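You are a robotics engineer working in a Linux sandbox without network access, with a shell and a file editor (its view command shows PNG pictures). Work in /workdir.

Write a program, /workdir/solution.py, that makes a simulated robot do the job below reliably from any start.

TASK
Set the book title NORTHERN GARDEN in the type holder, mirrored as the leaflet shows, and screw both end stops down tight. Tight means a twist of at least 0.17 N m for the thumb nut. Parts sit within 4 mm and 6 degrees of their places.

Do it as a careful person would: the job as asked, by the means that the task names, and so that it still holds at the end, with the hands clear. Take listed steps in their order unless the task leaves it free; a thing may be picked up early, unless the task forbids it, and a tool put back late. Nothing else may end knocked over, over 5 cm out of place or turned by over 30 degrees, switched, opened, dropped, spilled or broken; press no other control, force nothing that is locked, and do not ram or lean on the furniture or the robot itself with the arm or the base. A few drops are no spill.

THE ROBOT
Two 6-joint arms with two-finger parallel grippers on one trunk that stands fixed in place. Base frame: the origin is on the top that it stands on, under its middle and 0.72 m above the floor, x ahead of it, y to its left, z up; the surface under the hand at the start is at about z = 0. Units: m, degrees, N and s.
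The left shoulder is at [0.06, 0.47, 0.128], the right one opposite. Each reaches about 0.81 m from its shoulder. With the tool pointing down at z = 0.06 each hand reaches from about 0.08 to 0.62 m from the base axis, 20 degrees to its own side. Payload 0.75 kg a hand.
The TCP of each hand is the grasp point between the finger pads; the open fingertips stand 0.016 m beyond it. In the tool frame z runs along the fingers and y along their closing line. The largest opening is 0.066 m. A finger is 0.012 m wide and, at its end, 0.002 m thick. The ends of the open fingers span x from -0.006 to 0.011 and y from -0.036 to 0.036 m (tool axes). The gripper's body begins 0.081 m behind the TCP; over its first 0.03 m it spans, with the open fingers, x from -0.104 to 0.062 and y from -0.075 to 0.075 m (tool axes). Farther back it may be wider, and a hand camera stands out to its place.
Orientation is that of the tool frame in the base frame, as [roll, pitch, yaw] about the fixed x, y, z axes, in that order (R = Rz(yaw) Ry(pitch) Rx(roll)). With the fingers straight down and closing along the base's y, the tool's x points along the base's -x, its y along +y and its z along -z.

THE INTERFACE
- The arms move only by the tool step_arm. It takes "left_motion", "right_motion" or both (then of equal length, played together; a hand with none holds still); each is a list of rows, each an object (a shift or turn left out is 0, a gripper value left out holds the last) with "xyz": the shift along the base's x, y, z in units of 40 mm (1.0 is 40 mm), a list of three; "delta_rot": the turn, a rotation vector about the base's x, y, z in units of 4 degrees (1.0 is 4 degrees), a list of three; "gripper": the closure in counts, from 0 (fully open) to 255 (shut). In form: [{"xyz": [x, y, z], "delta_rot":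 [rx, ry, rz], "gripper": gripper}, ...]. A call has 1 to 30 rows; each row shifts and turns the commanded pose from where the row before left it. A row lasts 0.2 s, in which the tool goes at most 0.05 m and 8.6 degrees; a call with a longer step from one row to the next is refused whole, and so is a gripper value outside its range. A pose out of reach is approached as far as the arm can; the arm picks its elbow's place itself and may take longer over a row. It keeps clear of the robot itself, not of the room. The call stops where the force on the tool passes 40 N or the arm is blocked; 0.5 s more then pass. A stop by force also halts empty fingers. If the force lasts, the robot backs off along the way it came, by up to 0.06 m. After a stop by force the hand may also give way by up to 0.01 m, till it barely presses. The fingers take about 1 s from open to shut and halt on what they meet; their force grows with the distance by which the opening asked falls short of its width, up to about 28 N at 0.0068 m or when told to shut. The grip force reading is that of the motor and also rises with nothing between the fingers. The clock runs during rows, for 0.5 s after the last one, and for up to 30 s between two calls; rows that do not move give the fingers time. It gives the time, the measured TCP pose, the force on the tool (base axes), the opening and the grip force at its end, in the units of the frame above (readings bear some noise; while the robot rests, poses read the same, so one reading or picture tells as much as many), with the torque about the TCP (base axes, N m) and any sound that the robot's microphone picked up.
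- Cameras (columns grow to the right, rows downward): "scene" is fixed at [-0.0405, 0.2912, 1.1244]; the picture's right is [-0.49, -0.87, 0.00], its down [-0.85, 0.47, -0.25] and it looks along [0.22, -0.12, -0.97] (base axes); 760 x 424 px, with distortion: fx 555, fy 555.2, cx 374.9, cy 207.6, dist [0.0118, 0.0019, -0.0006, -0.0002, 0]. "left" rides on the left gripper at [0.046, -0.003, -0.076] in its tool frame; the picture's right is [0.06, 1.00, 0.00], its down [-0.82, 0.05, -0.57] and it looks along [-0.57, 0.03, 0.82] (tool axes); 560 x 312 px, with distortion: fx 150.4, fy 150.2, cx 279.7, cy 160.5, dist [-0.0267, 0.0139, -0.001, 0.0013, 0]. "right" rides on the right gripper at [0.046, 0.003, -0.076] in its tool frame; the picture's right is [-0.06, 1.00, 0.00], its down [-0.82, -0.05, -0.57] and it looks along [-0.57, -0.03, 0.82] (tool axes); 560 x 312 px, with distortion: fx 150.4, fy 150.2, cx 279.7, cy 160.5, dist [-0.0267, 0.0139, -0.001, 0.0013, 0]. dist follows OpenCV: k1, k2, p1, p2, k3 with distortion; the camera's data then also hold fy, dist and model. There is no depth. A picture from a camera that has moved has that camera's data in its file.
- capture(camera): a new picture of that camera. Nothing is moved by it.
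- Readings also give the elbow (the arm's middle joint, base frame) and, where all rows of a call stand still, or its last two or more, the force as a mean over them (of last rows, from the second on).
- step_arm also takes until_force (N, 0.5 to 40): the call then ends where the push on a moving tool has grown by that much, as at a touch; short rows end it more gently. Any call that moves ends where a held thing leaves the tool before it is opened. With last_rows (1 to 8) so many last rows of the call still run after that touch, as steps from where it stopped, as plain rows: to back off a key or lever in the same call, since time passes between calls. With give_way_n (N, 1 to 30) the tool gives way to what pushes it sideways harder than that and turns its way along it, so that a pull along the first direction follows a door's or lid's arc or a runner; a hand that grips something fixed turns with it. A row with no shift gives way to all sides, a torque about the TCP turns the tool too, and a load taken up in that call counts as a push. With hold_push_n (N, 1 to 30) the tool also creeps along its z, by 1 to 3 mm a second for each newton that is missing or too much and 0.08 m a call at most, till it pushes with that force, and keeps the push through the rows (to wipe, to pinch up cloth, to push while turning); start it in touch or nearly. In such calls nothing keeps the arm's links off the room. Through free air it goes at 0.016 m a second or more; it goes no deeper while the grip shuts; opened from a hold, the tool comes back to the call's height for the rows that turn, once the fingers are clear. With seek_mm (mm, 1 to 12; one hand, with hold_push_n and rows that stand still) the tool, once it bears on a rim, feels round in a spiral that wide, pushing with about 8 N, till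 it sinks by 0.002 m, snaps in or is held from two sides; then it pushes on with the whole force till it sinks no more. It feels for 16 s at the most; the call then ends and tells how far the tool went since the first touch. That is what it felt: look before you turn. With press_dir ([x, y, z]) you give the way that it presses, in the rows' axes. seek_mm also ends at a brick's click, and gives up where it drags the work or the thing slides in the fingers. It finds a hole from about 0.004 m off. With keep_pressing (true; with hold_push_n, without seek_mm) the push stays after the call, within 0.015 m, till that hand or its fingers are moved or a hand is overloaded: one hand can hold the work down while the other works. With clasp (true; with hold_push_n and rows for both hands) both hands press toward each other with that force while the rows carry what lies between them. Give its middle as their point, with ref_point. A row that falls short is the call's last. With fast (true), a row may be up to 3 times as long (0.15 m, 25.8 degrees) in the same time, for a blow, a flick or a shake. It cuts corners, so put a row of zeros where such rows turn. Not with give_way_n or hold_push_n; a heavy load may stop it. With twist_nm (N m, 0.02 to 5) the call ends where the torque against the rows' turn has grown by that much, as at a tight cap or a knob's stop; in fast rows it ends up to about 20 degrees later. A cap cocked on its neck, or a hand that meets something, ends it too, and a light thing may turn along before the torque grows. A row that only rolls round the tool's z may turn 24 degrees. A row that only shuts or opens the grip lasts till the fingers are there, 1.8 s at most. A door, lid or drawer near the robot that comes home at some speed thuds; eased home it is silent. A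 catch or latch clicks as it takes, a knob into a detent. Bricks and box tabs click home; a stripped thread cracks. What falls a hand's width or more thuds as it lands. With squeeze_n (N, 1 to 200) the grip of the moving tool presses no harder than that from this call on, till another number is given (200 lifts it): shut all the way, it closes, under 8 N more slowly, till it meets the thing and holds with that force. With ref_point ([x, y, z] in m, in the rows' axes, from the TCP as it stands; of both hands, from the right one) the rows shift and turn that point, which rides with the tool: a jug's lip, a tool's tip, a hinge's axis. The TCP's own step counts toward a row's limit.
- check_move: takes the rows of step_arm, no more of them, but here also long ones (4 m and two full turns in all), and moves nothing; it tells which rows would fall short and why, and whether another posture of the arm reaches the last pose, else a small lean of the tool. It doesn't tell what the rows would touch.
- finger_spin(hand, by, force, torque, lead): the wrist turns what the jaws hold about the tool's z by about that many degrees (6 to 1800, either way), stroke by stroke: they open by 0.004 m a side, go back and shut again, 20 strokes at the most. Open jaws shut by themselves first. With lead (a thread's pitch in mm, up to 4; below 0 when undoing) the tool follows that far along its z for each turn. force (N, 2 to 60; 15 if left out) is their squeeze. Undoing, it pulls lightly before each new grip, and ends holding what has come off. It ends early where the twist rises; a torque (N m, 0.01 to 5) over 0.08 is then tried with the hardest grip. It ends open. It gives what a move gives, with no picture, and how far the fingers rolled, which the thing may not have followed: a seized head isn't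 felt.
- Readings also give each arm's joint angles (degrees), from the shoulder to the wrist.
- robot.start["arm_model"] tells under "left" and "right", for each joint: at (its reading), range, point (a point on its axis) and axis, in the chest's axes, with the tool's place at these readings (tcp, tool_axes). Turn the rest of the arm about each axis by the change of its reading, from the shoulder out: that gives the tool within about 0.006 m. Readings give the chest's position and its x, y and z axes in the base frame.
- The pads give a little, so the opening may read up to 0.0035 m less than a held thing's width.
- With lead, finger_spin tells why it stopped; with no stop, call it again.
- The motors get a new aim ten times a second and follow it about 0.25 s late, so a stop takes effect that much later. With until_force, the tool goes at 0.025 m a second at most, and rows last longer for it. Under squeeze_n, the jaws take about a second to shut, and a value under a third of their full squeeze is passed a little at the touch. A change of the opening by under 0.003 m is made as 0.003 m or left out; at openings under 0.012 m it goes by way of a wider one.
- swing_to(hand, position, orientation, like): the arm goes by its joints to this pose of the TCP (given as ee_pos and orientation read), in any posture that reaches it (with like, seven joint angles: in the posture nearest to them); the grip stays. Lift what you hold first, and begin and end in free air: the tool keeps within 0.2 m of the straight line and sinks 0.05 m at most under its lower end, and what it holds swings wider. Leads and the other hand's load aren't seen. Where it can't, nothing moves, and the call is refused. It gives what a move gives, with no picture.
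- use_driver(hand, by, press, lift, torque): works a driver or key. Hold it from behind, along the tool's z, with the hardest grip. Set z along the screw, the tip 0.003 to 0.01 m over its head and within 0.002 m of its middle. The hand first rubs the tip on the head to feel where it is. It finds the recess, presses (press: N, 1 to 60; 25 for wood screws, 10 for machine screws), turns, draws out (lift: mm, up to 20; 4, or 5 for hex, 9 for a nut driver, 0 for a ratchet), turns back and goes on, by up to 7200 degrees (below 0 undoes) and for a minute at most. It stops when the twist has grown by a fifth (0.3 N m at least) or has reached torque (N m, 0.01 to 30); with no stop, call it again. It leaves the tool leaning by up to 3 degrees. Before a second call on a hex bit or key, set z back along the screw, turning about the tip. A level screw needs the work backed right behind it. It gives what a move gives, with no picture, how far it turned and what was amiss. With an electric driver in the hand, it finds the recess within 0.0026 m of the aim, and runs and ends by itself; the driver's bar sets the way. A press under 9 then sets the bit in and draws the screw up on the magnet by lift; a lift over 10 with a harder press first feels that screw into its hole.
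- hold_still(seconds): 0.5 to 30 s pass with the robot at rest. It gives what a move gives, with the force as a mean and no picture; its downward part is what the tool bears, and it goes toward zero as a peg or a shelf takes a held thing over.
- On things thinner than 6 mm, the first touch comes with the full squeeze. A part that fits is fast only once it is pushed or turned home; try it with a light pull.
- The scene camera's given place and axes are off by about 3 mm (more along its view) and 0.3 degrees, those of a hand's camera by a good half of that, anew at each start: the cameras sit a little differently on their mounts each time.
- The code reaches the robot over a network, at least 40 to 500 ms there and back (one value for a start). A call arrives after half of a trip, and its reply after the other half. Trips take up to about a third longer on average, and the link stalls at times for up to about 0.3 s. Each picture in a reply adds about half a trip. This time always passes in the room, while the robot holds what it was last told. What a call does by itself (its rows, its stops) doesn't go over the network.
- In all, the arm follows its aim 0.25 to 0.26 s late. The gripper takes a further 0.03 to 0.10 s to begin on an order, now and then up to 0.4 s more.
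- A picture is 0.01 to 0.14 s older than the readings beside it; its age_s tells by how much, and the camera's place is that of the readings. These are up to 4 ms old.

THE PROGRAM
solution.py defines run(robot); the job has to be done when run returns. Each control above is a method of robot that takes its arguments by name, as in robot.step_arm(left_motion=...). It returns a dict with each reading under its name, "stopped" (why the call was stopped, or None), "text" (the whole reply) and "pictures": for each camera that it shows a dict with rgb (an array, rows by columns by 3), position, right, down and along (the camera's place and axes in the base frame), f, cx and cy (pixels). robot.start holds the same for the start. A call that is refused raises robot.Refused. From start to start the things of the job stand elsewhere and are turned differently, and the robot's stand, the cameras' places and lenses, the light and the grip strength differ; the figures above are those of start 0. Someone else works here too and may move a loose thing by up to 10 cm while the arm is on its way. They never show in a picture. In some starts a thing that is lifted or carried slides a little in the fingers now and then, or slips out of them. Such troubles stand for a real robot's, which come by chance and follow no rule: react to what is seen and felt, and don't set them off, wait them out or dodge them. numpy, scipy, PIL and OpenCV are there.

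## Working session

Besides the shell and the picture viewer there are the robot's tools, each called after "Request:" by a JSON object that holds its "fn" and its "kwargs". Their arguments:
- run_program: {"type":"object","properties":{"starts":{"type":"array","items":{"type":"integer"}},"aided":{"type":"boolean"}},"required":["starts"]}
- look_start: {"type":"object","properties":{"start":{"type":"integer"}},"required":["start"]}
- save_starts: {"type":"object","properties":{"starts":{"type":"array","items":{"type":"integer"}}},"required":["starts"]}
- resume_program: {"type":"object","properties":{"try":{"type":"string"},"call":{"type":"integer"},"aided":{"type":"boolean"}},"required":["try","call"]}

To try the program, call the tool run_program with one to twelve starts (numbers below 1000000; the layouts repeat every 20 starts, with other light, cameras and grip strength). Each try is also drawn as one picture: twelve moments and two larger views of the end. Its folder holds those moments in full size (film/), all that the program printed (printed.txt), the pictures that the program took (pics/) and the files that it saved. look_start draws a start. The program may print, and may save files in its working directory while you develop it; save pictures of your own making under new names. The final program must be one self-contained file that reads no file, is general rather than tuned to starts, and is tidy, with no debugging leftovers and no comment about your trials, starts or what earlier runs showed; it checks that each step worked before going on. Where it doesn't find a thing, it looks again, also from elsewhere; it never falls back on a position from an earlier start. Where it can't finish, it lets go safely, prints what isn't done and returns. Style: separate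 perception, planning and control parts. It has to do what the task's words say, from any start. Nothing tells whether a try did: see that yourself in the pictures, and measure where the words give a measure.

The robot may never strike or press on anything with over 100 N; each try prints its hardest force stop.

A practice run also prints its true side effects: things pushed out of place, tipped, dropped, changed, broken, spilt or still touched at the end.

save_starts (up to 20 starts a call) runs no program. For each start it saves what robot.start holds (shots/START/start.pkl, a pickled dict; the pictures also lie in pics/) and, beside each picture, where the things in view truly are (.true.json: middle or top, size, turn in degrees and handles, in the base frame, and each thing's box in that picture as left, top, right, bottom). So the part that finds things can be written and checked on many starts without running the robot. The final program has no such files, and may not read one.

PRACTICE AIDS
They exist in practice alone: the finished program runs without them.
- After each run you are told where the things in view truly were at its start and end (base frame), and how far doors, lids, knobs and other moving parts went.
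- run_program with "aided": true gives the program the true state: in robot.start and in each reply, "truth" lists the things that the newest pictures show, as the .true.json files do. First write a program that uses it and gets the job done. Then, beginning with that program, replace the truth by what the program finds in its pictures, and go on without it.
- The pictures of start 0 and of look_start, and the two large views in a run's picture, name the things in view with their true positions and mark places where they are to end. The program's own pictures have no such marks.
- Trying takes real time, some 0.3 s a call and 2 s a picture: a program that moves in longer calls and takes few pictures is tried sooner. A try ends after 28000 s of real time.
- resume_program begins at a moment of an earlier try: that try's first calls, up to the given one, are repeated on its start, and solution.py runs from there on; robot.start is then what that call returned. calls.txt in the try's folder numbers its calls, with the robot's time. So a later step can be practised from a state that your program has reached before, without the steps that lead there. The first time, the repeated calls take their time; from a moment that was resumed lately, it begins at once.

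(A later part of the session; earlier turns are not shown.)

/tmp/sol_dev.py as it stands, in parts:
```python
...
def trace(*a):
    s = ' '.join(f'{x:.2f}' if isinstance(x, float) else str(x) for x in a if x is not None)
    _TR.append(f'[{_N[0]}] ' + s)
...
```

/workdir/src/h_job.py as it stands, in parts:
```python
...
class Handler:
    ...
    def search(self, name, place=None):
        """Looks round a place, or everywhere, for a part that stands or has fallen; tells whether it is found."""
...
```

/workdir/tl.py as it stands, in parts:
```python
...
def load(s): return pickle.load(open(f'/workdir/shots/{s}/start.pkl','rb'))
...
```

Request:
{"fn": "run_program", "kwargs": {"starts": [62,63,64,65,66,67,68,69,70,71,72,73]}}

```text
start 62: the program ran to its end; ended at 1332 s after 614 calls; force stops 0; side effects: none; picture: runs/031_start62/film.png
truly, at the start (base frame, m): type holder middle [0.22, 0.015, 0.024], turned -90.0 degrees; brass letter middle [0.175, 0.2, 0.02], turned -90.0 degrees; brass letter middle [0.175, -0.22, 0.02], turned -90.0 degrees; brass letter middle [0.175, 0.35, 0.02], turned -90.0 degrees; brass letter middle [0.175, -0.17, 0.02], turned -90.0 degrees; brass letter middle [0.175, -0.32, 0.02], turned -90.0 degrees; brass letter middle [0.305, 0.25, 0.02], turned -90.0 degrees; brass letter middle [0.24, 0.3, 0.02], turned -90.0 degrees; brass letter middle [0.24, 0.35, 0.02], turned -90.0 degrees; blank spacer middle [0.24, 0.2, 0.018], turned -90.0 degrees; brass letter middle [0.175, -0.27, 0.02], turned -90.0 degrees; brass letter middle [0.305, 0.2, 0.02], turned -90.0 degrees; brass letter middle [0.305, -0.22, 0.02], turned -90.0 degrees; brass letter middle [0.24, -0.17, 0.02], turned -90.0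 degrees; brass letter middle [0.24, -0.27, 0.02], turned -90.0 degrees; brass letter middle [0.24, -0.32, 0.02], turned -90.0 degrees
truly, at the end (base frame, m): type holder middle [0.22, 0.016, 0.024], turned -89.0 degrees; brass letter middle [0.199, 0.06, 0.043], turned -89.0 degrees; brass letter middle [0.241, -0.025, 0.043], turned -89.0 degrees; brass letter middle [0.241, -0.007, 0.043], turned -89.0 degrees; brass letter middle [0.24, 0.009, 0.043], turned -89.0 degrees; brass letter middle [0.24, 0.026, 0.043], turned -89.0 degrees; brass letter middle [0.199, 0.044, 0.043], turned -89.0 degrees; brass letter middle [0.24, 0.058, 0.043], turned -89.0 degrees; brass letter middle [0.24, 0.075, 0.043], turned -90.0 degrees; blank spacer middle [0.2, -0.043, 0.041], turned -89.0 degrees; brass letter middle [0.2, -0.026, 0.043], turned -89.0 degrees; brass letter middle [0.199, -0.008, 0.043], turned -89.0 degrees; brass letter middle [0.2, 0.01, 0.043], turned -89.0 degrees; brass letter middle [0.199, 0.027, 0.043], turned -89.0 degrees; brass letter middle [0.24, 0.042, 0.043], turned -89.0 degrees; brass letter middle [0.241, -0.043, 0.043], turned -89.0 degrees
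The far nut is down; its twist reads 0.29 N m.
The near nut is down; its twist reads 0.38 N m.
The title is set and both stops are tight.

start 63: the program ran to its end; ended at 1170 s after 547 calls; force stops 0; side effects: none; picture: runs/031_start63/film.png
truly, at the start (base frame, m): type holder middle [0.22, 0.015, 0.024], turned -90.0 degrees; brass letter middle [0.175, 0.2, 0.02], turned -90.0 degrees; brass letter middle [0.175, -0.22, 0.02], turned -90.0 degrees; brass letter middle [0.175, 0.35, 0.02], turned -90.0 degrees; brass letter middle [0.175, -0.17, 0.02], turned -90.0 degrees; brass letter middle [0.175, -0.32, 0.02], turned -90.0 degrees; brass letter middle [0.305, 0.25, 0.02], turned -90.0 degrees; brass letter middle [0.24, 0.3, 0.02], turned -90.0 degrees; brass letter middle [0.24, 0.35, 0.02], turned -90.0 degrees; blank spacer middle [0.24, 0.2, 0.018], turned -90.0 degrees; brass letter middle [0.175, -0.27, 0.02], turned -90.0 degrees; brass letter middle [0.305, 0.2, 0.02], turned -90.0 degrees; brass letter middle [0.305, -0.22, 0.02], turned -90.0 degrees; brass letter middle [0.24, -0.17, 0.02], turned -90.0 degrees; brass letter middle [0.24, -0.27, 0.02], turned -90.0 degrees; brass letter middle [0.24, -0.32, 0.02], turned -90.0 degrees
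truly, at the end (base frame, m): type holder middle [0.221, 0.018, 0.024], turned -89.0 degrees; brass letter middle [0.199, 0.062, 0.043], turned -89.0 degrees; brass letter middle [0.242, -0.023, 0.043], turned -89.0 degrees; brass letter middle [0.241, -0.005, 0.043], turned -89.0 degrees; brass letter middle [0.241, 0.011, 0.043], turned -89.0 degrees; brass letter middle [0.241, 0.028, 0.043], turned -89.0 degrees; brass letter middle [0.199, 0.045, 0.043], turned -89.0 degrees; brass letter middle [0.24, 0.06, 0.043], turned -89.0 degrees; brass letter middle [0.24, 0.078, 0.043], turned -89.0 degrees; blank spacer middle [0.201, -0.042, 0.041], turned -89.0 degrees; brass letter middle [0.201, -0.025, 0.043], turned -89.0 degrees; brass letter middle [0.2, -0.006, 0.043], turned -89.0 degrees; brass letter middle [0.2, 0.011, 0.043], turned -89.0 degrees; brass letter middle [0.2, 0.029, 0.043], turned -89.0 degrees; brass letter middle [0.24, 0.044, 0.043], turned -89.0 degrees; brass letter middle [0.242, -0.042, 0.043], turned -89.0 degrees
The far nut is down; its twist reads 0.30 N m.
The near nut is down; its twist reads 0.36 N m.
The title is set and both stops are tight.

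start 64: the program ran to its end; ended at 1155 s after 565 calls; force stops 0; side effects: none; picture: runs/031_start64/film.png
truly, at the start (base frame, m): type holder middle [0.22, 0.015, 0.024], turned -90.0 degrees; brass letter middle [0.175, 0.2, 0.02], turned -90.0 degrees; brass letter middle [0.175, -0.22, 0.02], turned -90.0 degrees; brass letter middle [0.175, 0.35, 0.02], turned -90.0 degrees; brass letter middle [0.175, -0.17, 0.02], turned -90.0 degrees; brass letter middle [0.175, -0.32, 0.02], turned -90.0 degrees; brass letter middle [0.305, 0.25, 0.02], turned -90.0 degrees; brass letter middle [0.24, 0.3, 0.02], turned -90.0 degrees; brass letter middle [0.24, 0.35, 0.02], turned -90.0 degrees; blank spacer middle [0.24, 0.2, 0.018], turned -90.0 degrees; brass letter middle [0.175, -0.27, 0.02], turned -90.0 degrees; brass letter middle [0.305, 0.2, 0.02], turned -90.0 degrees; brass letter middle [0.305, -0.22, 0.02], turned -90.0 degrees; brass letter middle [0.24, -0.17, 0.02], turned -90.0 degrees; brass letter middle [0.24, -0.27, 0.02], turned -90.0 degrees; brass letter middle [0.24, -0.32, 0.02], turned -90.0 degrees
truly, at the end (base frame, m): type holder middle [0.216, 0.011, 0.024], turned -91.0 degrees; brass letter middle [0.197, 0.056, 0.043], turned -91.0 degrees; brass letter middle [0.236, -0.031, 0.043], turned -91.0 degrees; brass letter middle [0.237, -0.013, 0.043], turned -91.0 degrees; brass letter middle [0.236, 0.004, 0.043], turned -91.0 degrees; brass letter middle [0.237, 0.02, 0.043], turned -91.0 degrees; brass letter middle [0.196, 0.039, 0.043], turned -91.0 degrees; brass letter middle [0.238, 0.052, 0.043], turned -91.0 degrees; brass letter middle [0.238, 0.07, 0.043], turned -91.0 degrees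; blank spacer middle [0.195, -0.048, 0.041], turned -91.0 degrees; brass letter middle [0.195, -0.031, 0.043], turned -91.0 degrees; brass letter middle [0.195, -0.012, 0.043], turned -91.0 degrees; brass letter middle [0.195, 0.006, 0.043], turned -91.0 degrees; brass letter middle [0.196, 0.023, 0.043], turned -91.0 degrees; brass letter middle [0.237, 0.036, 0.043], turned -91.0 degrees; brass letter middle [0.235, -0.049, 0.043], turned -91.0 degrees
Trouble with sort 1 of the far row: a part is not where it was.
The far nut is down; its twist reads 0.32 N m.
The near nut is down; its twist reads 0.31 N m.
The title is set and both stops are tight.

start 65: the program ran to its end; ended at 1134 s after 579 calls; force stops 0; side effects: none; picture: runs/031_start65/film.png
truly, at the start (base frame, m): type holder middle [0.22, 0.015, 0.024], turned -90.0 degrees; brass letter middle [0.175, 0.2, 0.02], turned -90.0 degrees; brass letter middle [0.175, -0.22, 0.02], turned -90.0 degrees; brass letter middle [0.175, 0.35, 0.02], turned -90.0 degrees; brass letter middle [0.175, -0.17, 0.02], turned -90.0 degrees; brass letter middle [0.175, -0.32, 0.02], turned -90.0 degrees; brass letter middle [0.305, 0.25, 0.02], turned -90.0 degrees; brass letter middle [0.24, 0.3, 0.02], turned -90.0 degrees; brass letter middle [0.24, 0.35, 0.02], turned -90.0 degrees; blank spacer middle [0.24, 0.2, 0.018], turned -90.0 degrees; brass letter middle [0.175, -0.27, 0.02], turned -90.0 degrees; brass letter middle [0.305, 0.2, 0.02], turned -90.0 degrees; brass letter middle [0.305, -0.22, 0.02], turned -90.0 degrees; brass letter middle [0.24, -0.17, 0.02], turned -90.0 degrees; brass letter middle [0.24, -0.27, 0.02], turned -90.0 degrees; brass letter middle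 [0.24, -0.32, 0.02], turned -90.0 degrees
truly, at the end (base frame, m): type holder middle [0.222, 0.018, 0.024], turned -89.0 degrees; brass letter middle [0.201, 0.061, 0.043], turned -89.0 degrees; brass letter middle [0.242, -0.024, 0.043], turned -89.0 degrees; brass letter middle [0.242, -0.006, 0.043], turned -89.0 degrees; brass letter middle [0.242, 0.01, 0.043], turned -89.0 degrees; brass letter middle [0.242, 0.027, 0.043], turned -89.0 degrees; brass letter middle [0.201, 0.045, 0.043], turned -89.0 degrees; brass letter middle [0.241, 0.059, 0.043], turned -89.0 degrees; brass letter middle [0.242, 0.077, 0.043], turned -90.0 degrees; blank spacer middle [0.202, -0.042, 0.041], turned -90.0 degrees; brass letter middle [0.202, -0.025, 0.043], turned -89.0 degrees; brass letter middle [0.201, -0.006, 0.043], turned -89.0 degrees; brass letter middle [0.201, 0.011, 0.043], turned -89.0 degrees; brass letter middle [0.201, 0.028, 0.043], turned -89.0 degrees; brass letter middle [0.242, 0.043, 0.043], turned -89.0 degrees; brass letter middle [0.243, -0.042, 0.043], turned -89.0 degrees
Trouble with sort 4 of the far row: a part is not where it was.
The far nut is down; its twist reads 0.29 N m.
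The near nut is down; its twist reads 0.36 N m.
The title is set and both stops are tight.

start 66: the program ran to its end; ended at 1463 s after 626 calls; force stops 0; side effects: none; picture: runs/031_start66/film.png
truly, at the start (base frame, m): type holder middle [0.22, 0.015, 0.024], turned -90.0 degrees; brass letter middle [0.175, 0.2, 0.02], turned -90.0 degrees; brass letter middle [0.175, -0.22, 0.02], turned -90.0 degrees; brass letter middle [0.175, 0.35, 0.02], turned -90.0 degrees; brass letter middle [0.175, -0.17, 0.02], turned -90.0 degrees; brass letter middle [0.175, -0.32, 0.02], turned -90.0 degrees; brass letter middle [0.305, 0.25, 0.02], turned -90.0 degrees; brass letter middle [0.24, 0.3, 0.02], turned -90.0 degrees; brass letter middle [0.24, 0.35, 0.02], turned -90.0 degrees; blank spacer middle [0.24, 0.2, 0.018], turned -90.0 degrees; brass letter middle [0.175, -0.27, 0.02], turned -90.0 degrees; brass letter middle [0.305, 0.2, 0.02], turned -90.0 degrees; brass letter middle [0.305, -0.22, 0.02], turned -90.0 degrees; brass letter middle [0.24, -0.17, 0.02], turned -90.0 degrees; brass letter middle [0.24, -0.27, 0.02], turned -90.0 degrees; brass letter middle [0.24, -0.32, 0.02], turned -90.0 degrees
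truly, at the end (base frame, m): type holder middle [0.22, 0.015, 0.024], turned -90.0 degrees; brass letter middle [0.025, 0.061, 0.011], turned -108.0 degrees; brass letter middle [0.24, -0.027, 0.043], turned -90.0 degrees; brass letter middle [0.24, -0.009, 0.043], turned -90.0 degrees; brass letter middle [0.24, 0.007, 0.043], turned -90.0 degrees; brass letter middle [0.24, 0.024, 0.043], turned -90.0 degrees; brass letter middle [0.305, 0.25, 0.02], turned -90.0 degrees; brass letter middle [0.24, 0.057, 0.043], turned -90.0 degrees; brass letter middle [0.241, 0.075, 0.043], turned -90.0 degrees; blank spacer middle [0.24, 0.2, 0.018], turned -90.0 degrees; brass letter middle [0.175, -0.27, 0.02], turned -90.0 degrees; brass letter middle [0.305, 0.2, 0.02], turned -90.0 degrees; brass letter middle [0.305, -0.22, 0.02], turned -90.0 degrees; brass letter middle [0.24, -0.17, 0.02], turned -90.0 degrees; brass letter middle [0.24, 0.04, 0.043], turned -90.0 degrees; brass letter middle [0.24, -0.045, 0.043], turned -90.0 degrees
Trouble with sort 2 of the near row: the arm was stopped on its way.
Trouble with sort 2 of the near row: the part is not to be found, or cannot be stood up.
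Trouble with sort 2 of the near row: the part is not to be found, or cannot be stood up.
Trouble with sort 2 of the near row: the part is not to be found, or cannot be stood up.
Trouble with sort 2 of the near row: the part is not to be found, or cannot be stood up.
Trouble with sort 2 of the near row: the part is not to be found, or cannot be stood up.
Trouble with sort 2 of the near row: the part is not to be found, or cannot be stood up.
Trouble with sort 2 of the near row: the part is not to be found, or cannot be stood up.
Trouble with sort 2 of the near row: the part is not to be found, or cannot be stood up.
Trouble with sort 2 of the near row: the part is not to be found, or cannot be stood up.
Gave up: the part is not to be found, or cannot be stood up. Not done: sort 2 of the near row, sort 3 of the near row, sort 4 of the near row, sort 5 of the near row, sort 6 of the near row, sort 7 of the near row, sort 8 of the near row, the far end stop, the near end stop, setting on the far nut, tightening the far nut, setting on the near nut, tightening the near nut

start 67: the program ran to its end; ended at 1287 s after 651 calls; force stops 0; side effects: none; picture: runs/031_start67/film.png
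truly, at the start (base frame, m): type holder middle [0.22, 0.015, 0.024], turned -90.0 degrees; brass letter middle [0.175, 0.2, 0.02], turned -90.0 degrees; brass letter middle [0.175, -0.22, 0.02], turned -90.0 degrees; brass letter middle [0.175, 0.35, 0.02], turned -90.0 degrees; brass letter middle [0.175, -0.17, 0.02], turned -90.0 degrees; brass letter middle [0.175, -0.32, 0.02], turned -90.0 degrees; brass letter middle [0.305, 0.25, 0.02], turned -90.0 degrees; brass letter middle [0.24, 0.3, 0.02], turned -90.0 degrees; brass letter middle [0.24, 0.35, 0.02], turned -90.0 degrees; blank spacer middle [0.24, 0.2, 0.018], turned -90.0 degrees; brass letter middle [0.175, -0.27, 0.02], turned -90.0 degrees; brass letter middle [0.305, 0.2, 0.02], turned -90.0 degrees; brass letter middle [0.305, -0.22, 0.02], turned -90.0 degrees; brass letter middle [0.24, -0.17, 0.02], turned -90.0 degrees; brass letter middle [0.24, -0.27, 0.02], turned -90.0 degrees; brass letter middle [0.24, -0.32, 0.02], turned -90.0 degrees
truly, at the end (base frame, m): type holder middle [0.221, 0.018, 0.024], turned -90.0 degrees; brass letter middle [0.2, 0.062, 0.043], turned -90.0 degrees; brass letter middle [0.242, -0.024, 0.043], turned -90.0 degrees; brass letter middle [0.242, -0.006, 0.043], turned -90.0 degrees; brass letter middle [0.242, 0.01, 0.043], turned -90.0 degrees; brass letter middle [0.242, 0.027, 0.043], turned -90.0 degrees; brass letter middle [0.201, 0.045, 0.043], turned -90.0 degrees; brass letter middle [0.242, 0.059, 0.043], turned -90.0 degrees; brass letter middle [0.242, 0.077, 0.043], turned -90.0 degrees; blank spacer middle [0.201, -0.042, 0.041], turned -90.0 degrees; brass letter middle [0.201, -0.025, 0.043], turned -90.0 degrees; brass letter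 middle [0.201, -0.006, 0.043], turned -90.0 degrees; brass letter middle [0.201, 0.011, 0.043], turned -90.0 degrees; brass letter middle [0.201, 0.029, 0.043], turned -90.0 degrees; brass letter middle [0.242, 0.043, 0.043], turned -90.0 degrees; brass letter middle [0.242, -0.042, 0.043], turned -90.0 degrees
The far nut is down; its twist reads 0.32 N m.
The near nut is down; its twist reads 0.32 N m.
The title is set and both stops are tight.

start 68: the program ran to its end; ended at 1261 s after 616 calls; force stops 0; side effects: none; picture: runs/031_start68/film.png
truly, at the start (base frame, m): type holder middle [0.22, 0.015, 0.024], turned -90.0 degrees; brass letter middle [0.175, 0.2, 0.02], turned -90.0 degrees; brass letter middle [0.175, -0.22, 0.02], turned -90.0 degrees; brass letter middle [0.175, -0.17, 0.02], turned -90.0 degrees; brass letter middle [0.175, -0.32, 0.02], turned -90.0 degrees; brass letter middle [0.305, 0.25, 0.02], turned -90.0 degrees; brass letter middle [0.24, 0.3, 0.02], turned -90.0 degrees; brass letter middle [0.24, 0.35, 0.02], turned -90.0 degrees; blank spacer middle [0.24, 0.2, 0.018], turned -90.0 degrees; brass letter middle [0.175, -0.27, 0.02], turned -90.0 degrees; brass letter middle [0.305, 0.2, 0.02], turned -90.0 degrees; brass letter middle [0.305, -0.22, 0.02], turned -90.0 degrees; brass letter middle [0.24, -0.17, 0.02], turned -90.0 degrees; brass letter middle [0.24, -0.27, 0.02], turned -90.0 degrees; brass letter middle [0.24, -0.32, 0.02], turned -90.0 degrees; blank spacer middle [0.175, 0.3, 0.018], turned -90.0 degrees
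truly, at the end (base frame, m): type holder middle [0.218, 0.014, 0.024], turned -90.0 degrees; brass letter middle [0.198, 0.058, 0.043], turned -90.0 degrees; brass letter middle [0.239, -0.027, 0.043], turned -90.0 degrees; brass letter middle [0.239, -0.009, 0.043], turned -90.0 degrees; brass letter middle [0.239, 0.007, 0.043], turned -90.0 degrees; brass letter middle [0.239, 0.023, 0.043], turned -90.0 degrees; brass letter middle [0.198, 0.042, 0.043], turned -90.0 degrees; brass letter middle [0.239, 0.056, 0.043], turned -91.0 degrees; brass letter middle [0.239, 0.074, 0.043], turned -90.0 degrees; blank spacer middle [0.198, -0.045, 0.041], turned -90.0 degrees; brass letter middle [0.198, -0.028, 0.043], turned -90.0 degrees; brass letter middle [0.198, -0.009, 0.043], turned -90.0 degrees; brass letter middle [0.198, 0.008, 0.043], turned -90.0 degrees; brass letter middle [0.198, 0.025, 0.043], turned -90.0 degrees; brass letter middle [0.239, 0.04, 0.043], turned -90.0 degrees; brass letter middle [0.239, -0.046, 0.043], turned -90.0 degrees
Trouble with sort 4 of the near row: a part is not where it was.
The far nut is down; its twist reads 0.39 N m.
The near nut is down; its twist reads 0.35 N m.
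The title is set and both stops are tight.

start 69: the program ran to its end; ended at 1225 s after 618 calls; force stops 0; side effects: none; picture: runs/031_start69/film.png
truly, at the start (base frame, m): type holder middle [0.22, 0.015, 0.024], turned -90.0 degrees; brass letter middle [0.175, 0.2, 0.02], turned -90.0 degrees; brass letter middle [0.175, -0.22, 0.02], turned -90.0 degrees; brass letter middle [0.175, 0.35, 0.02], turned -90.0 degrees; brass letter middle [0.175, -0.17, 0.02], turned -90.0 degrees; brass letter middle [0.175, -0.32, 0.02], turned -90.0 degrees; brass letter middle [0.305, 0.25, 0.02], turned -90.0 degrees; brass letter middle [0.24, 0.3, 0.02], turned -90.0 degrees; brass letter middle [0.24, 0.35, 0.02], turned -90.0 degrees; blank spacer middle [0.24, 0.2, 0.018], turned -90.0 degrees; brass letter middle [0.175, -0.27, 0.02], turned -90.0 degrees; brass letter middle [0.305, 0.2, 0.02], turned -90.0 degrees; brass letter middle [0.305, -0.22, 0.02], turned -90.0 degrees; brass letter middle [0.24, -0.17, 0.02], turned -90.0 degrees; brass letter middle [0.24, -0.27, 0.02], turned -90.0 degrees; brass letter middle [0.24, -0.32, 0.02], turned -90.0 degrees
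truly, at the end (base frame, m): type holder middle [0.221, 0.018, 0.024], turned -90.0 degrees; brass letter middle [0.2, 0.061, 0.043], turned -89.0 degrees; brass letter middle [0.242, -0.024, 0.043], turned -90.0 degrees; brass letter middle [0.242, -0.006, 0.043], turned -90.0 degrees; brass letter middle [0.242, 0.011, 0.043], turned -90.0 degrees; brass letter middle [0.242, 0.027, 0.043], turned -90.0 degrees; brass letter middle [0.2, 0.045, 0.043], turned -89.0 degrees; brass letter middle [0.241, 0.06, 0.043], turned -89.0 degrees; brass letter middle [0.241, 0.077, 0.043], turned -89.0 degrees; blank spacer middle [0.201, -0.043, 0.041], turned -90.0 degrees; brass letter middle [0.201, -0.025, 0.043], turned -90.0 degrees; brass letter middle [0.201, -0.007, 0.043], turned -89.0 degrees; brass letter middle [0.201, 0.011, 0.043], turned -89.0 degrees; brass letter middle [0.201, 0.028, 0.043], turned -89.0 degrees; brass letter middle [0.242, 0.043, 0.043], turned -90.0 degrees; brass letter middle [0.242, -0.042, 0.043], turned -90.0 degrees
Trouble with sort 2 of the far row: a part is not where it was.
The far nut is down; its twist reads 0.32 N m.
The near nut is down; its twist reads 0.30 N m.
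The title is set and both stops are tight.

start 70: the program ran to its end; ended at 1115 s after 575 calls; force stops 0; side effects: none; picture: runs/031_start70/film.png
truly, at the start (base frame, m): type holder middle [0.22, 0.015, 0.024], turned -90.0 degrees; brass letter middle [0.175, 0.2, 0.02], turned -90.0 degrees; brass letter middle [0.175, -0.22, 0.02], turned -90.0 degrees; brass letter middle [0.175, 0.35, 0.02], turned -90.0 degrees; brass letter middle [0.175, -0.17, 0.02], turned -90.0 degrees; brass letter middle [0.175, -0.32, 0.02], turned -90.0 degrees; brass letter middle [0.305, 0.25, 0.02], turned -90.0 degrees; brass letter middle [0.24, 0.3, 0.02], turned -90.0 degrees; brass letter middle [0.24, 0.35, 0.02], turned -90.0 degrees; blank spacer middle [0.24, 0.2, 0.018], turned -90.0 degrees; brass letter middle [0.175, -0.27, 0.02], turned -90.0 degrees; brass letter middle [0.305, 0.2, 0.02], turned -90.0 degrees; brass letter middle [0.305, -0.22, 0.02], turned -90.0 degrees; brass letter middle [0.24, -0.17, 0.02], turned -90.0 degrees; brass letter middle [0.24, -0.27, 0.02], turned -90.0 degrees; brass letter middle [0.24, -0.32, 0.02], turned -90.0 degrees
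truly, at the end (base frame, m): type holder middle [0.22, 0.014, 0.024], turned -90.0 degrees; brass letter middle [0.2, 0.058, 0.043], turned -90.0 degrees; brass letter middle [0.241, -0.028, 0.043], turned -90.0 degrees; brass letter middle [0.241, -0.01, 0.043], turned -90.0 degrees; brass letter middle [0.241, 0.006, 0.043], turned -90.0 degrees; brass letter middle [0.241, 0.023, 0.043], turned -90.0 degrees; brass letter middle [0.2, 0.041, 0.043], turned -90.0 degrees; brass letter middle [0.241, 0.055, 0.043], turned -90.0 degrees; brass letter middle [0.241, 0.073, 0.043], turned -90.0 degrees; blank spacer middle [0.2, -0.045, 0.041], turned -90.0 degrees; brass letter middle [0.2, -0.028, 0.043], turned -90.0 degrees; brass letter middle [0.2, -0.01, 0.043], turned -90.0 degrees; brass letter middle [0.2, 0.008, 0.043], turned -90.0 degrees; brass letter middle [0.2, 0.025, 0.043], turned -90.0 degrees; brass letter middle [0.241, 0.039, 0.043], turned -90.0 degrees; brass letter middle [0.241, -0.046, 0.043], turned -90.0 degrees
The far nut is down; its twist reads 0.31 N m.
The near nut is down; its twist reads 0.30 N m.
The title is set and both stops are tight.

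start 71: the program ran to its end; ended at 1216 s after 645 calls; force stops 0; side effects: none; picture: runs/031_start71/film.png
truly, at the start (base frame, m): type holder middle [0.22, 0.015, 0.024], turned -90.0 degrees; brass letter middle [0.175, 0.2, 0.02], turned -90.0 degrees; brass letter middle [0.175, -0.22, 0.02], turned -90.0 degrees; brass letter middle [0.175, 0.35, 0.02], turned -90.0 degrees; brass letter middle [0.175, -0.17, 0.02], turned -90.0 degrees; brass letter middle [0.175, -0.32, 0.02], turned -90.0 degrees; brass letter middle [0.305, 0.25, 0.02], turned -90.0 degrees; brass letter middle [0.24, 0.3, 0.02], turned -90.0 degrees; brass letter middle [0.24, 0.35, 0.02], turned -90.0 degrees; blank spacer middle [0.24, 0.2, 0.018], turned -90.0 degrees; brass letter middle [0.175, -0.27, 0.02], turned -90.0 degrees; brass letter middle [0.305, 0.2, 0.02], turned -90.0 degrees; brass letter middle [0.305, -0.22, 0.02], turned -90.0 degrees; brass letter middle [0.24, -0.17, 0.02], turned -90.0 degrees; brass letter middle [0.24, -0.27, 0.02], turned -90.0 degrees; brass letter middle [0.24, -0.32, 0.02], turned -90.0 degrees
truly, at the end (base frame, m): type holder middle [0.222, 0.017, 0.024], turned -90.0 degrees; brass letter middle [0.201, 0.061, 0.043], turned -90.0 degrees; brass letter middle [0.243, -0.025, 0.043], turned -90.0 degrees; brass letter middle [0.242, -0.007, 0.043], turned -90.0 degrees; brass letter middle [0.242, 0.009, 0.043], turned -90.0 degrees; brass letter middle [0.242, 0.026, 0.043], turned -90.0 degrees; brass letter middle [0.201, 0.044, 0.043], turned -90.0 degrees; brass letter middle [0.242, 0.058, 0.043], turned -90.0 degrees; brass letter middle [0.242, 0.076, 0.043], turned -90.0 degrees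; blank spacer middle [0.201, -0.043, 0.041], turned -90.0 degrees; brass letter middle [0.202, -0.026, 0.043], turned -90.0 degrees; brass letter middle [0.201, -0.007, 0.043], turned -90.0 degrees; brass letter middle [0.201, 0.011, 0.043], turned -90.0 degrees; brass letter middle [0.201, 0.028, 0.043], turned -90.0 degrees; brass letter middle [0.242, 0.042, 0.043], turned -90.0 degrees; brass letter middle [0.243, -0.043, 0.043], turned -90.0 degrees
The far nut is down; its twist reads 0.32 N m.
The near nut is down; its twist reads 0.34 N m.
The title is set and both stops are tight.

start 72: the program ran to its end; ended at 1214 s after 590 calls; force stops 0; side effects: none; picture: runs/031_start72/film.png
truly, at the start (base frame, m): type holder middle [0.22, 0.015, 0.024], turned -90.0 degrees; brass letter middle [0.175, 0.2, 0.02], turned -90.0 degrees; brass letter middle [0.175, -0.22, 0.02], turned -90.0 degrees; brass letter middle [0.175, 0.35, 0.02], turned -90.0 degrees; brass letter middle [0.175, -0.17, 0.02], turned -90.0 degrees; brass letter middle [0.175, -0.32, 0.02], turned -90.0 degrees; brass letter middle [0.305, 0.25, 0.02], turned -90.0 degrees; brass letter middle [0.24, 0.3, 0.02], turned -90.0 degrees; brass letter middle [0.24, 0.35, 0.02], turned -90.0 degrees; blank spacer middle [0.24, 0.2, 0.018], turned -90.0 degrees; brass letter middle [0.175, -0.27, 0.02], turned -90.0 degrees; brass letter middle [0.305, 0.2, 0.02], turned -90.0 degrees; brass letter middle [0.305, -0.22, 0.02], turned -90.0 degrees; brass letter middle [0.24, -0.17, 0.02], turned -90.0 degrees; brass letter middle [0.24, -0.27, 0.02], turned -90.0 degrees; brass letter middle [0.24, -0.32, 0.02], turned -90.0 degrees
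truly, at the end (base frame, m): type holder middle [0.22, 0.017, 0.024], turned -90.0 degrees; brass letter middle [0.2, 0.061, 0.043], turned -90.0 degrees; brass letter middle [0.241, -0.025, 0.043], turned -90.0 degrees; brass letter middle [0.241, -0.007, 0.043], turned -90.0 degrees; brass letter middle [0.241, 0.009, 0.043], turned -90.0 degrees; brass letter middle [0.24, 0.026, 0.043], turned -90.0 degrees; brass letter middle [0.199, 0.044, 0.043], turned -90.0 degrees; brass letter middle [0.24, 0.058, 0.043], turned -90.0 degrees; brass letter middle [0.241, 0.076, 0.043], turned -90.0 degrees; blank spacer middle [0.2, -0.043, 0.041], turned -90.0 degrees; brass letter middle [0.2, -0.026, 0.043], turned -90.0 degrees; brass letter middle [0.2, -0.007, 0.043], turned -90.0 degrees; brass letter middle [0.2, 0.011, 0.043], turned -90.0 degrees; brass letter middle [0.2, 0.028, 0.043], turned -90.0 degrees; brass letter middle [0.241, 0.042, 0.043], turned -90.0 degrees; brass letter middle [0.241, -0.043, 0.043], turned -90.0 degrees
Trouble with sort 3 of the near row: a part has shifted in the fingers.
The far nut is down; its twist reads 0.28 N m.
The near nut is down; its twist reads 0.28 N m.
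The title is set and both stops are tight.

start 73: the program ran to its end; ended at 2370 s after 1045 calls; force stops 1, the hardest at 45 N; side effects: none; picture: runs/031_start73/film.png
truly, at the start (base frame, m): type holder middle [0.22, 0.015, 0.024], turned -90.0 degrees; brass letter middle [0.175, 0.2, 0.02], turned -90.0 degrees; brass letter middle [0.175, -0.22, 0.02], turned -90.0 degrees; brass letter middle [0.175, 0.35, 0.02], turned -90.0 degrees; brass letter middle [0.175, -0.17, 0.02], turned -90.0 degrees; brass letter middle [0.175, -0.32, 0.02], turned -90.0 degrees; brass letter middle [0.305, 0.25, 0.02], turned -90.0 degrees; brass letter middle [0.24, 0.3, 0.02], turned -90.0 degrees; brass letter middle [0.24, 0.35, 0.02], turned -90.0 degrees; blank spacer middle [0.24, 0.2, 0.018], turned -90.0 degrees; brass letter middle [0.175, -0.27, 0.02], turned -90.0 degrees; brass letter middle [0.305, 0.2, 0.02], turned -90.0 degrees; brass letter middle [0.305, -0.22, 0.02], turned -90.0 degrees; brass letter middle [0.24, -0.17, 0.02], turned -90.0 degrees; brass letter middle [0.24, -0.27, 0.02], turned -90.0 degrees; brass letter middle [0.24, -0.32, 0.02], turned -90.0 degrees
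truly, at the end (base frame, m): type holder middle [0.221, 0.017, 0.024], turned -90.0 degrees; brass letter middle [0.2, 0.061, 0.043], turned -89.0 degrees; brass letter middle [0.242, -0.024, 0.043], turned -90.0 degrees; brass letter middle [0.242, -0.006, 0.043], turned -90.0 degrees; brass letter middle [0.242, 0.01, 0.043], turned -90.0 degrees; brass letter middle [0.242, 0.026, 0.043], turned -90.0 degrees; brass letter middle [0.201, 0.044, 0.043], turned -89.0 degrees; brass letter middle [0.241, 0.059, 0.043], turned -90.0 degrees; brass letter middle [0.241, 0.076, 0.043], turned -90.0 degrees; blank spacer middle [0.201, -0.043, 0.041], turned -90.0 degrees; brass letter middle [0.201, -0.025, 0.043], turned -90.0 degrees; brass letter middle [0.201, -0.007, 0.043], turned -90.0 degrees; brass letter middle [0.201, 0.011, 0.043], turned -89.0 degrees; brass letter middle [0.201, 0.028, 0.043], turned -89.0 degrees; brass letter middle [0.242, 0.043, 0.043], turned -90.0 degrees; brass letter middle [0.242, -0.043, 0.043], turned -90.0 degrees
Trouble with sort 3 of the far row: the arm was stopped on its way.
Trouble with sort 4 of the far row: the arm was stopped on its way.
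Trouble with sort 4 of the far row: the part is not to be found, or cannot be stood up.
Trouble with sort 4 of the far row: something lies where a part was to be put.
The far nut is down; its twist reads 0.30 N m.
The near nut is down; its twist reads 0.33 N m.
The title is set and both stops are tight.
```

View /workdir/runs/031_start66/film.png

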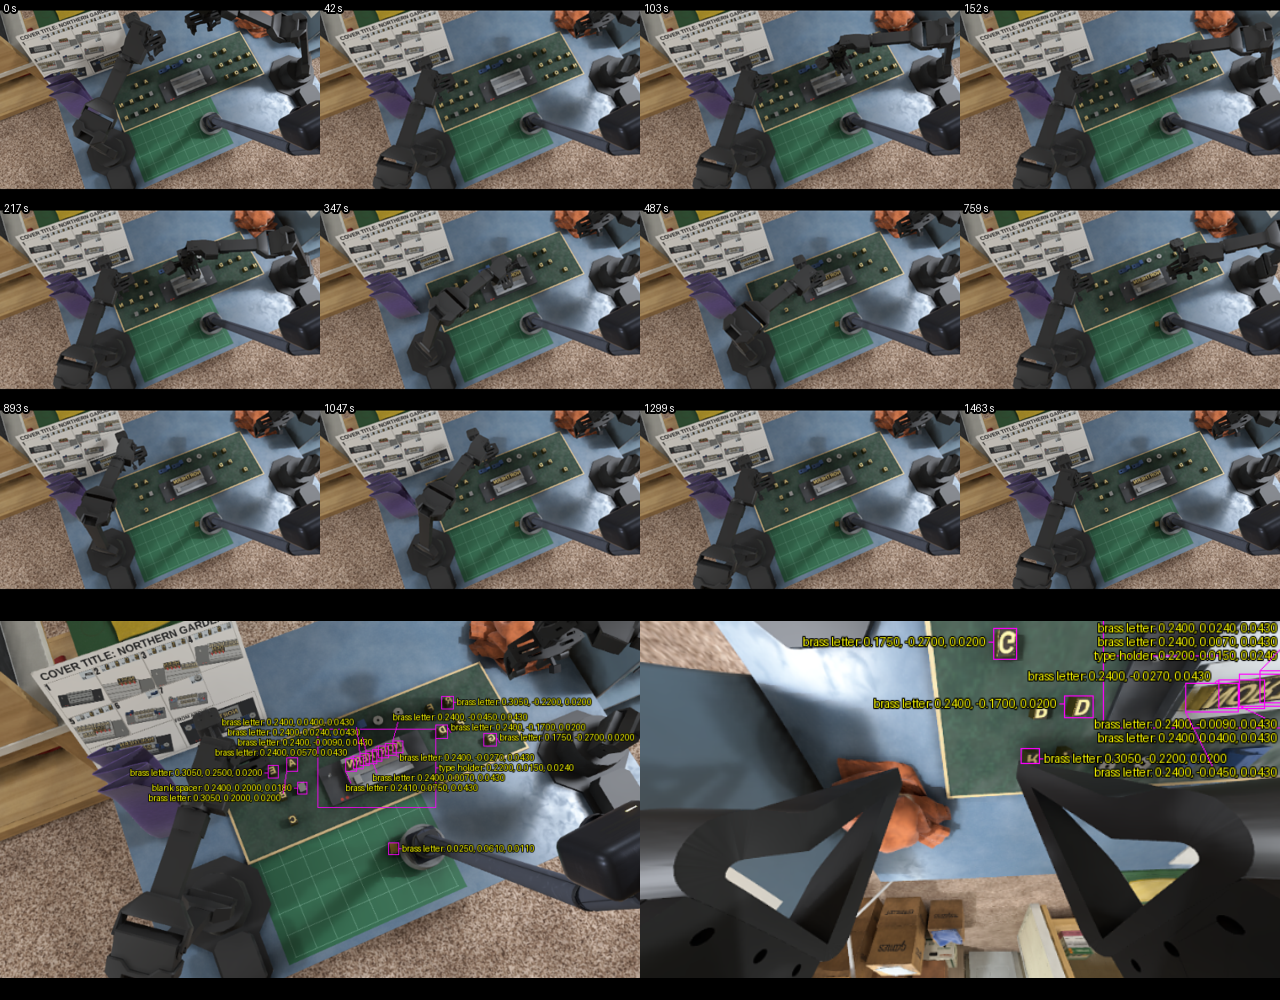

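```bash
cd /workdir && ls runs/031_start66 && head -5 runs/031_start66/calls.txt | cut -c1-300 && grep -n -i -E 'stop|left the' runs/031_start66/calls.txt | cut -c1-260 | head; grep -n -i -E 'stop|left the' runs/031_start73/calls.txt | grep -v torque | cut -c1-260 | head -20
```

```text
calls.txt
film
film.png
pics
printed.txt
solution.py
1 3.8 s step_arm
2 7.0 s step_arm
3 7.3 s capture
4 12.0 s step_arm
5 12.3 s capture
```

```bash
cd /workdir && python - <<'EOF'
import pickle,glob,numpy as np
for f in sorted(glob.glob('drops_020*.pkl'))[:1]:
    d=pickle.load(open(f,'rb')); print(type(d),len(d)); print(str(d)[:600])
EOF
cat m4.py | head -40; ls runs | cut -d_ -f1 | uniq -c | tr '\n' ' '; grep -l 'DROP' runs/*/trace.txt | wc -l; grep -h DROP runs/*/trace.txt | wc -l; ls runs/031_start73/pics | wc -l; ls runs/031_start73/film
```

```text
<class 'dict'> 12
{0: {'name': 'N', 'drop': array([ 240.5, -230.1,  115. ]), 'views': [{'n': 44, 'pic': {'position': array([ 0.2246, -0.27  ,  0.2124]), 'right': array([-0.94  ,  0.3379,  0.0479]), 'down': array([0.294 , 0.7304, 0.6165]), 'along': array([ 0.1733,  0.5936, -0.7859]), 'f': 150.4, 'cx': 279.7, 'cy': 160.5, 'fy': 150.2, 'dist': array([-0.0267,  0.0139, -0.001 ,  0.0013,  0.    ]), 'model': 'radial', 'age_s': 0.03, 'rgb': array([[[215, 126,  82],
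        [211, 121,  80],
        [209, 121,  78],
        ...,
        [141, 161, 185],
        [140, 161, 185],
        [139, 159, 184]],

       [[217, 1

def _main(job, robot):
    job.recover(); job.run()
      1 002       1 003       1 004       2 005       1 006       1 007       1 008       1 009       1 010       5 011       2 012       3 013       1 014       1 015       1 016       8 017      12 018       1 019       6 020       1 021       6 022       6 023       8 024      12 025       1 026       1 027       1 028      12 029       1 030      12 031 26
154
684
00_0s.png
01_60s.png
02_118s.png
03_204s.png
04_330s.png
05_538s.png
06_833s.png
07_1030s.png
08_1276s.png
09_1576s.png
10_1943s.png
11_2370s.png
```

View /workdir/runs/031_start73/film.png

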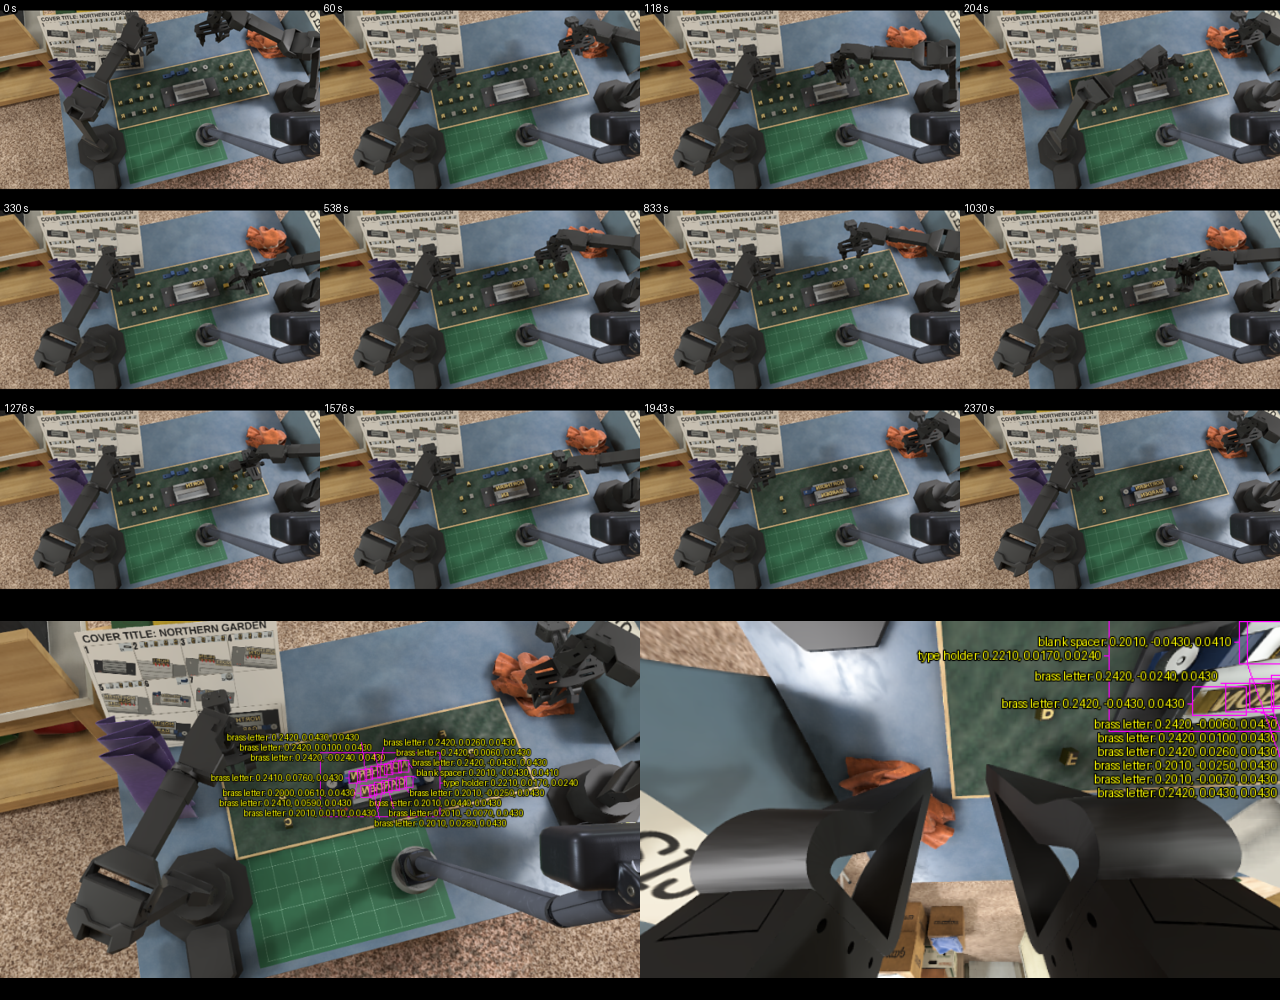

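```bash
cd /workdir && python - <<'EOF'
import glob,re,numpy as np
out=[]
for f in sorted(glob.glob('runs/02[1-4]_*/trace.txt')):
    cur=None
    for l in open(f):
        m=re.search(r"DROP '(.+?)' \[\s*(-?[\d.]+)\s+(-?[\d.]+)",l)
        if m:
            if cur: out.append((f[5:17],cur[0],cur[1],None))
            cur=(m[1],np.array([float(m[2]),float(m[3])])); continue
        if cur:
            m=re.search(r"--- (?:shift )?(.+?) (?:left|right) \[\s*(-?[\d.]+)\s+(-?[\d.]+)",l)
            if m and m[1].replace('fallen ','')==cur[0]:
                out.append((f[5:17],cur[0],cur[1],np.array([float(m[2]),float(m[3])]))); cur=None
    if cur: out.append((f[5:17],cur[0],cur[1],None))
d=[np.linalg.norm(o[3]-o[2]) for o in out if o[3] is not None]
print(len(out),len(d),np.percentile(d,[25,50,75,90,95,99]).round())
for o in out:
    if o[3] is None or o[3][0]<150 or o[3][0]>350: print(o)
EOF
grep -n -B3 -A12 -E 'TROUBLE.*(stopped|slipped)' runs/029_start55/trace.txt | awk '{$1=$1};1' | cut -c1-140 | head -40
```

```text
84 82 [  6.  38.  83. 203. 356. 497.]
('022_start33/', 'O', array([211.7, -94.2]), array([ 440., -380.]))
('022_start33/', ' ', array([213.7,  58.6]), array([452.7, 272.8]))
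('022_start36/', 'E', array([195. ,  49.9]), array([141. ,  -0.2]))
('022_start37/', 'H', array([227.9, -75.7]), array([131.1, 103. ]))
('023_start33/', 'A', array([242.2,  74.8]), None)
('023_start36/', 'T', array([201.7, -81. ]), array([142.5, -47.2]))
('023_start37/', 'A', array([280.5, 133.7]), None)
('024_start26/', 'stop', array([244.5, -49. ]), array([356. , -35.2]))
19-[56] see 0.97
20-[57] grasp [-0.4 -0.9 -1.2 -0.2 -0. -0.1] [ 0.1 -0.1 2.4]
21-[58] width 20.30 21.00
22:[59] TROUBLE sort 2 of the far row the arm was stopped on its way
23-[59] checkpoint 125.10
24-[62] --- O right [ 162. -202.8]
25-[64] see 0.96
26-[66] see 0.96
27-[68] grasp [-0.8 -0.6 0.2 0.1 -0.3 0.1] [ 0.9 1.3 -4.3]
28-[69] width 20.30 21.00
29-[71] look ho0.66 O0.93 [-0.1 0.3 0.2 0. -0.4 -0.4]
30-[73] look ho0.67 O0.95 [-0.1 0.3 0.2 0.1 -0.4 -0.1]
31-[74] aimed [-2.7 3.4 13.5 0.3 7.8 -0. ] [1.2 3.9 0. ]
32-[75] pushed [-0.8 3.1 0.4 0. 0.2 0.2] [ 2.3 7.8 -0.6]
33-[76] look ho0.68 O0.94 [-0.1 0.4 0.3 0.1 -0.3 -0.1]
34-[77] pushed [-0.4 -0.5 0.2 0. 0. -0.1] [-1.2 1.4 7.9]
--
202-[299] see 0.93
203-[301] grasp [-0.6 -0.3 -0.1 -0.1 0. 0.2] [-1.4 -1.5 -1. ]
204-[302] width 20.10 21.00
205:[303] TROUBLE sort 7 of the near row the arm was stopped on its way
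206-[303] checkpoint 623.40
207-[306] --- G right [ 182.3 -279.2]
208-[308] see 0.95
209-[309] grasp [-0.4 -0.1 -1. -0. -0.2 0.3] [-0.6 0.5 2.6]
210-[310] width 20.10 21.00
211-[312] look ho0.79 G0.94 [ 0.5 0.1 -0.7 0.1 -0.7 0.2]
212-[315] look ho0.79 G0.94 [ 0.6 0.2 -0.9 -0.3 -0.5 -0.2]
213-[316] aimed [-2.2 -5. 15.2 -0.1 8. -0.1] [ 0.3 -0.1 -0.2]
214-[317] pushed [-0.9 -2.1 0.9 -0. 0.3 0.2] [0.5 6.7 0.9]
215-[318] look ho0.65 G0.95 [ 0.5 0.3 -1.1 -0.5 -0.9 -0.5]
216-[319] pushed [-0.7 0.2 0.9 -0.2 0.5 0.4] [-1.8 -4.3 13.6]
217-[322] left [-0.1 0.5 0. 0. 0. -0.3] [ 0.8 -0.3 -2.7]
```

```bash
cd /workdir && python - <<'EOF'
import cv2
a=cv2.imread('runs/031_start73/film/11_2370s.png'); b=cv2.imread('runs/031_start66/film/01_42s.png'); print(a.shape,b.shape)
h,w=a.shape[:2]; k=w/760
A=cv2.resize(a[0:int(175*k),int(90*k):int(350*k)],None,fx=4.5/k,fy=4.5/k,interpolation=cv2.INTER_CUBIC)
cv2.imwrite('v/leaf.png',A)
EOF
ls v | head -40
```

```text
(400, 640, 3) (400, 640, 3)
a.png
b.png
c.png
leaf.png
m0.png
m12.png
m18.png
m6.png
```

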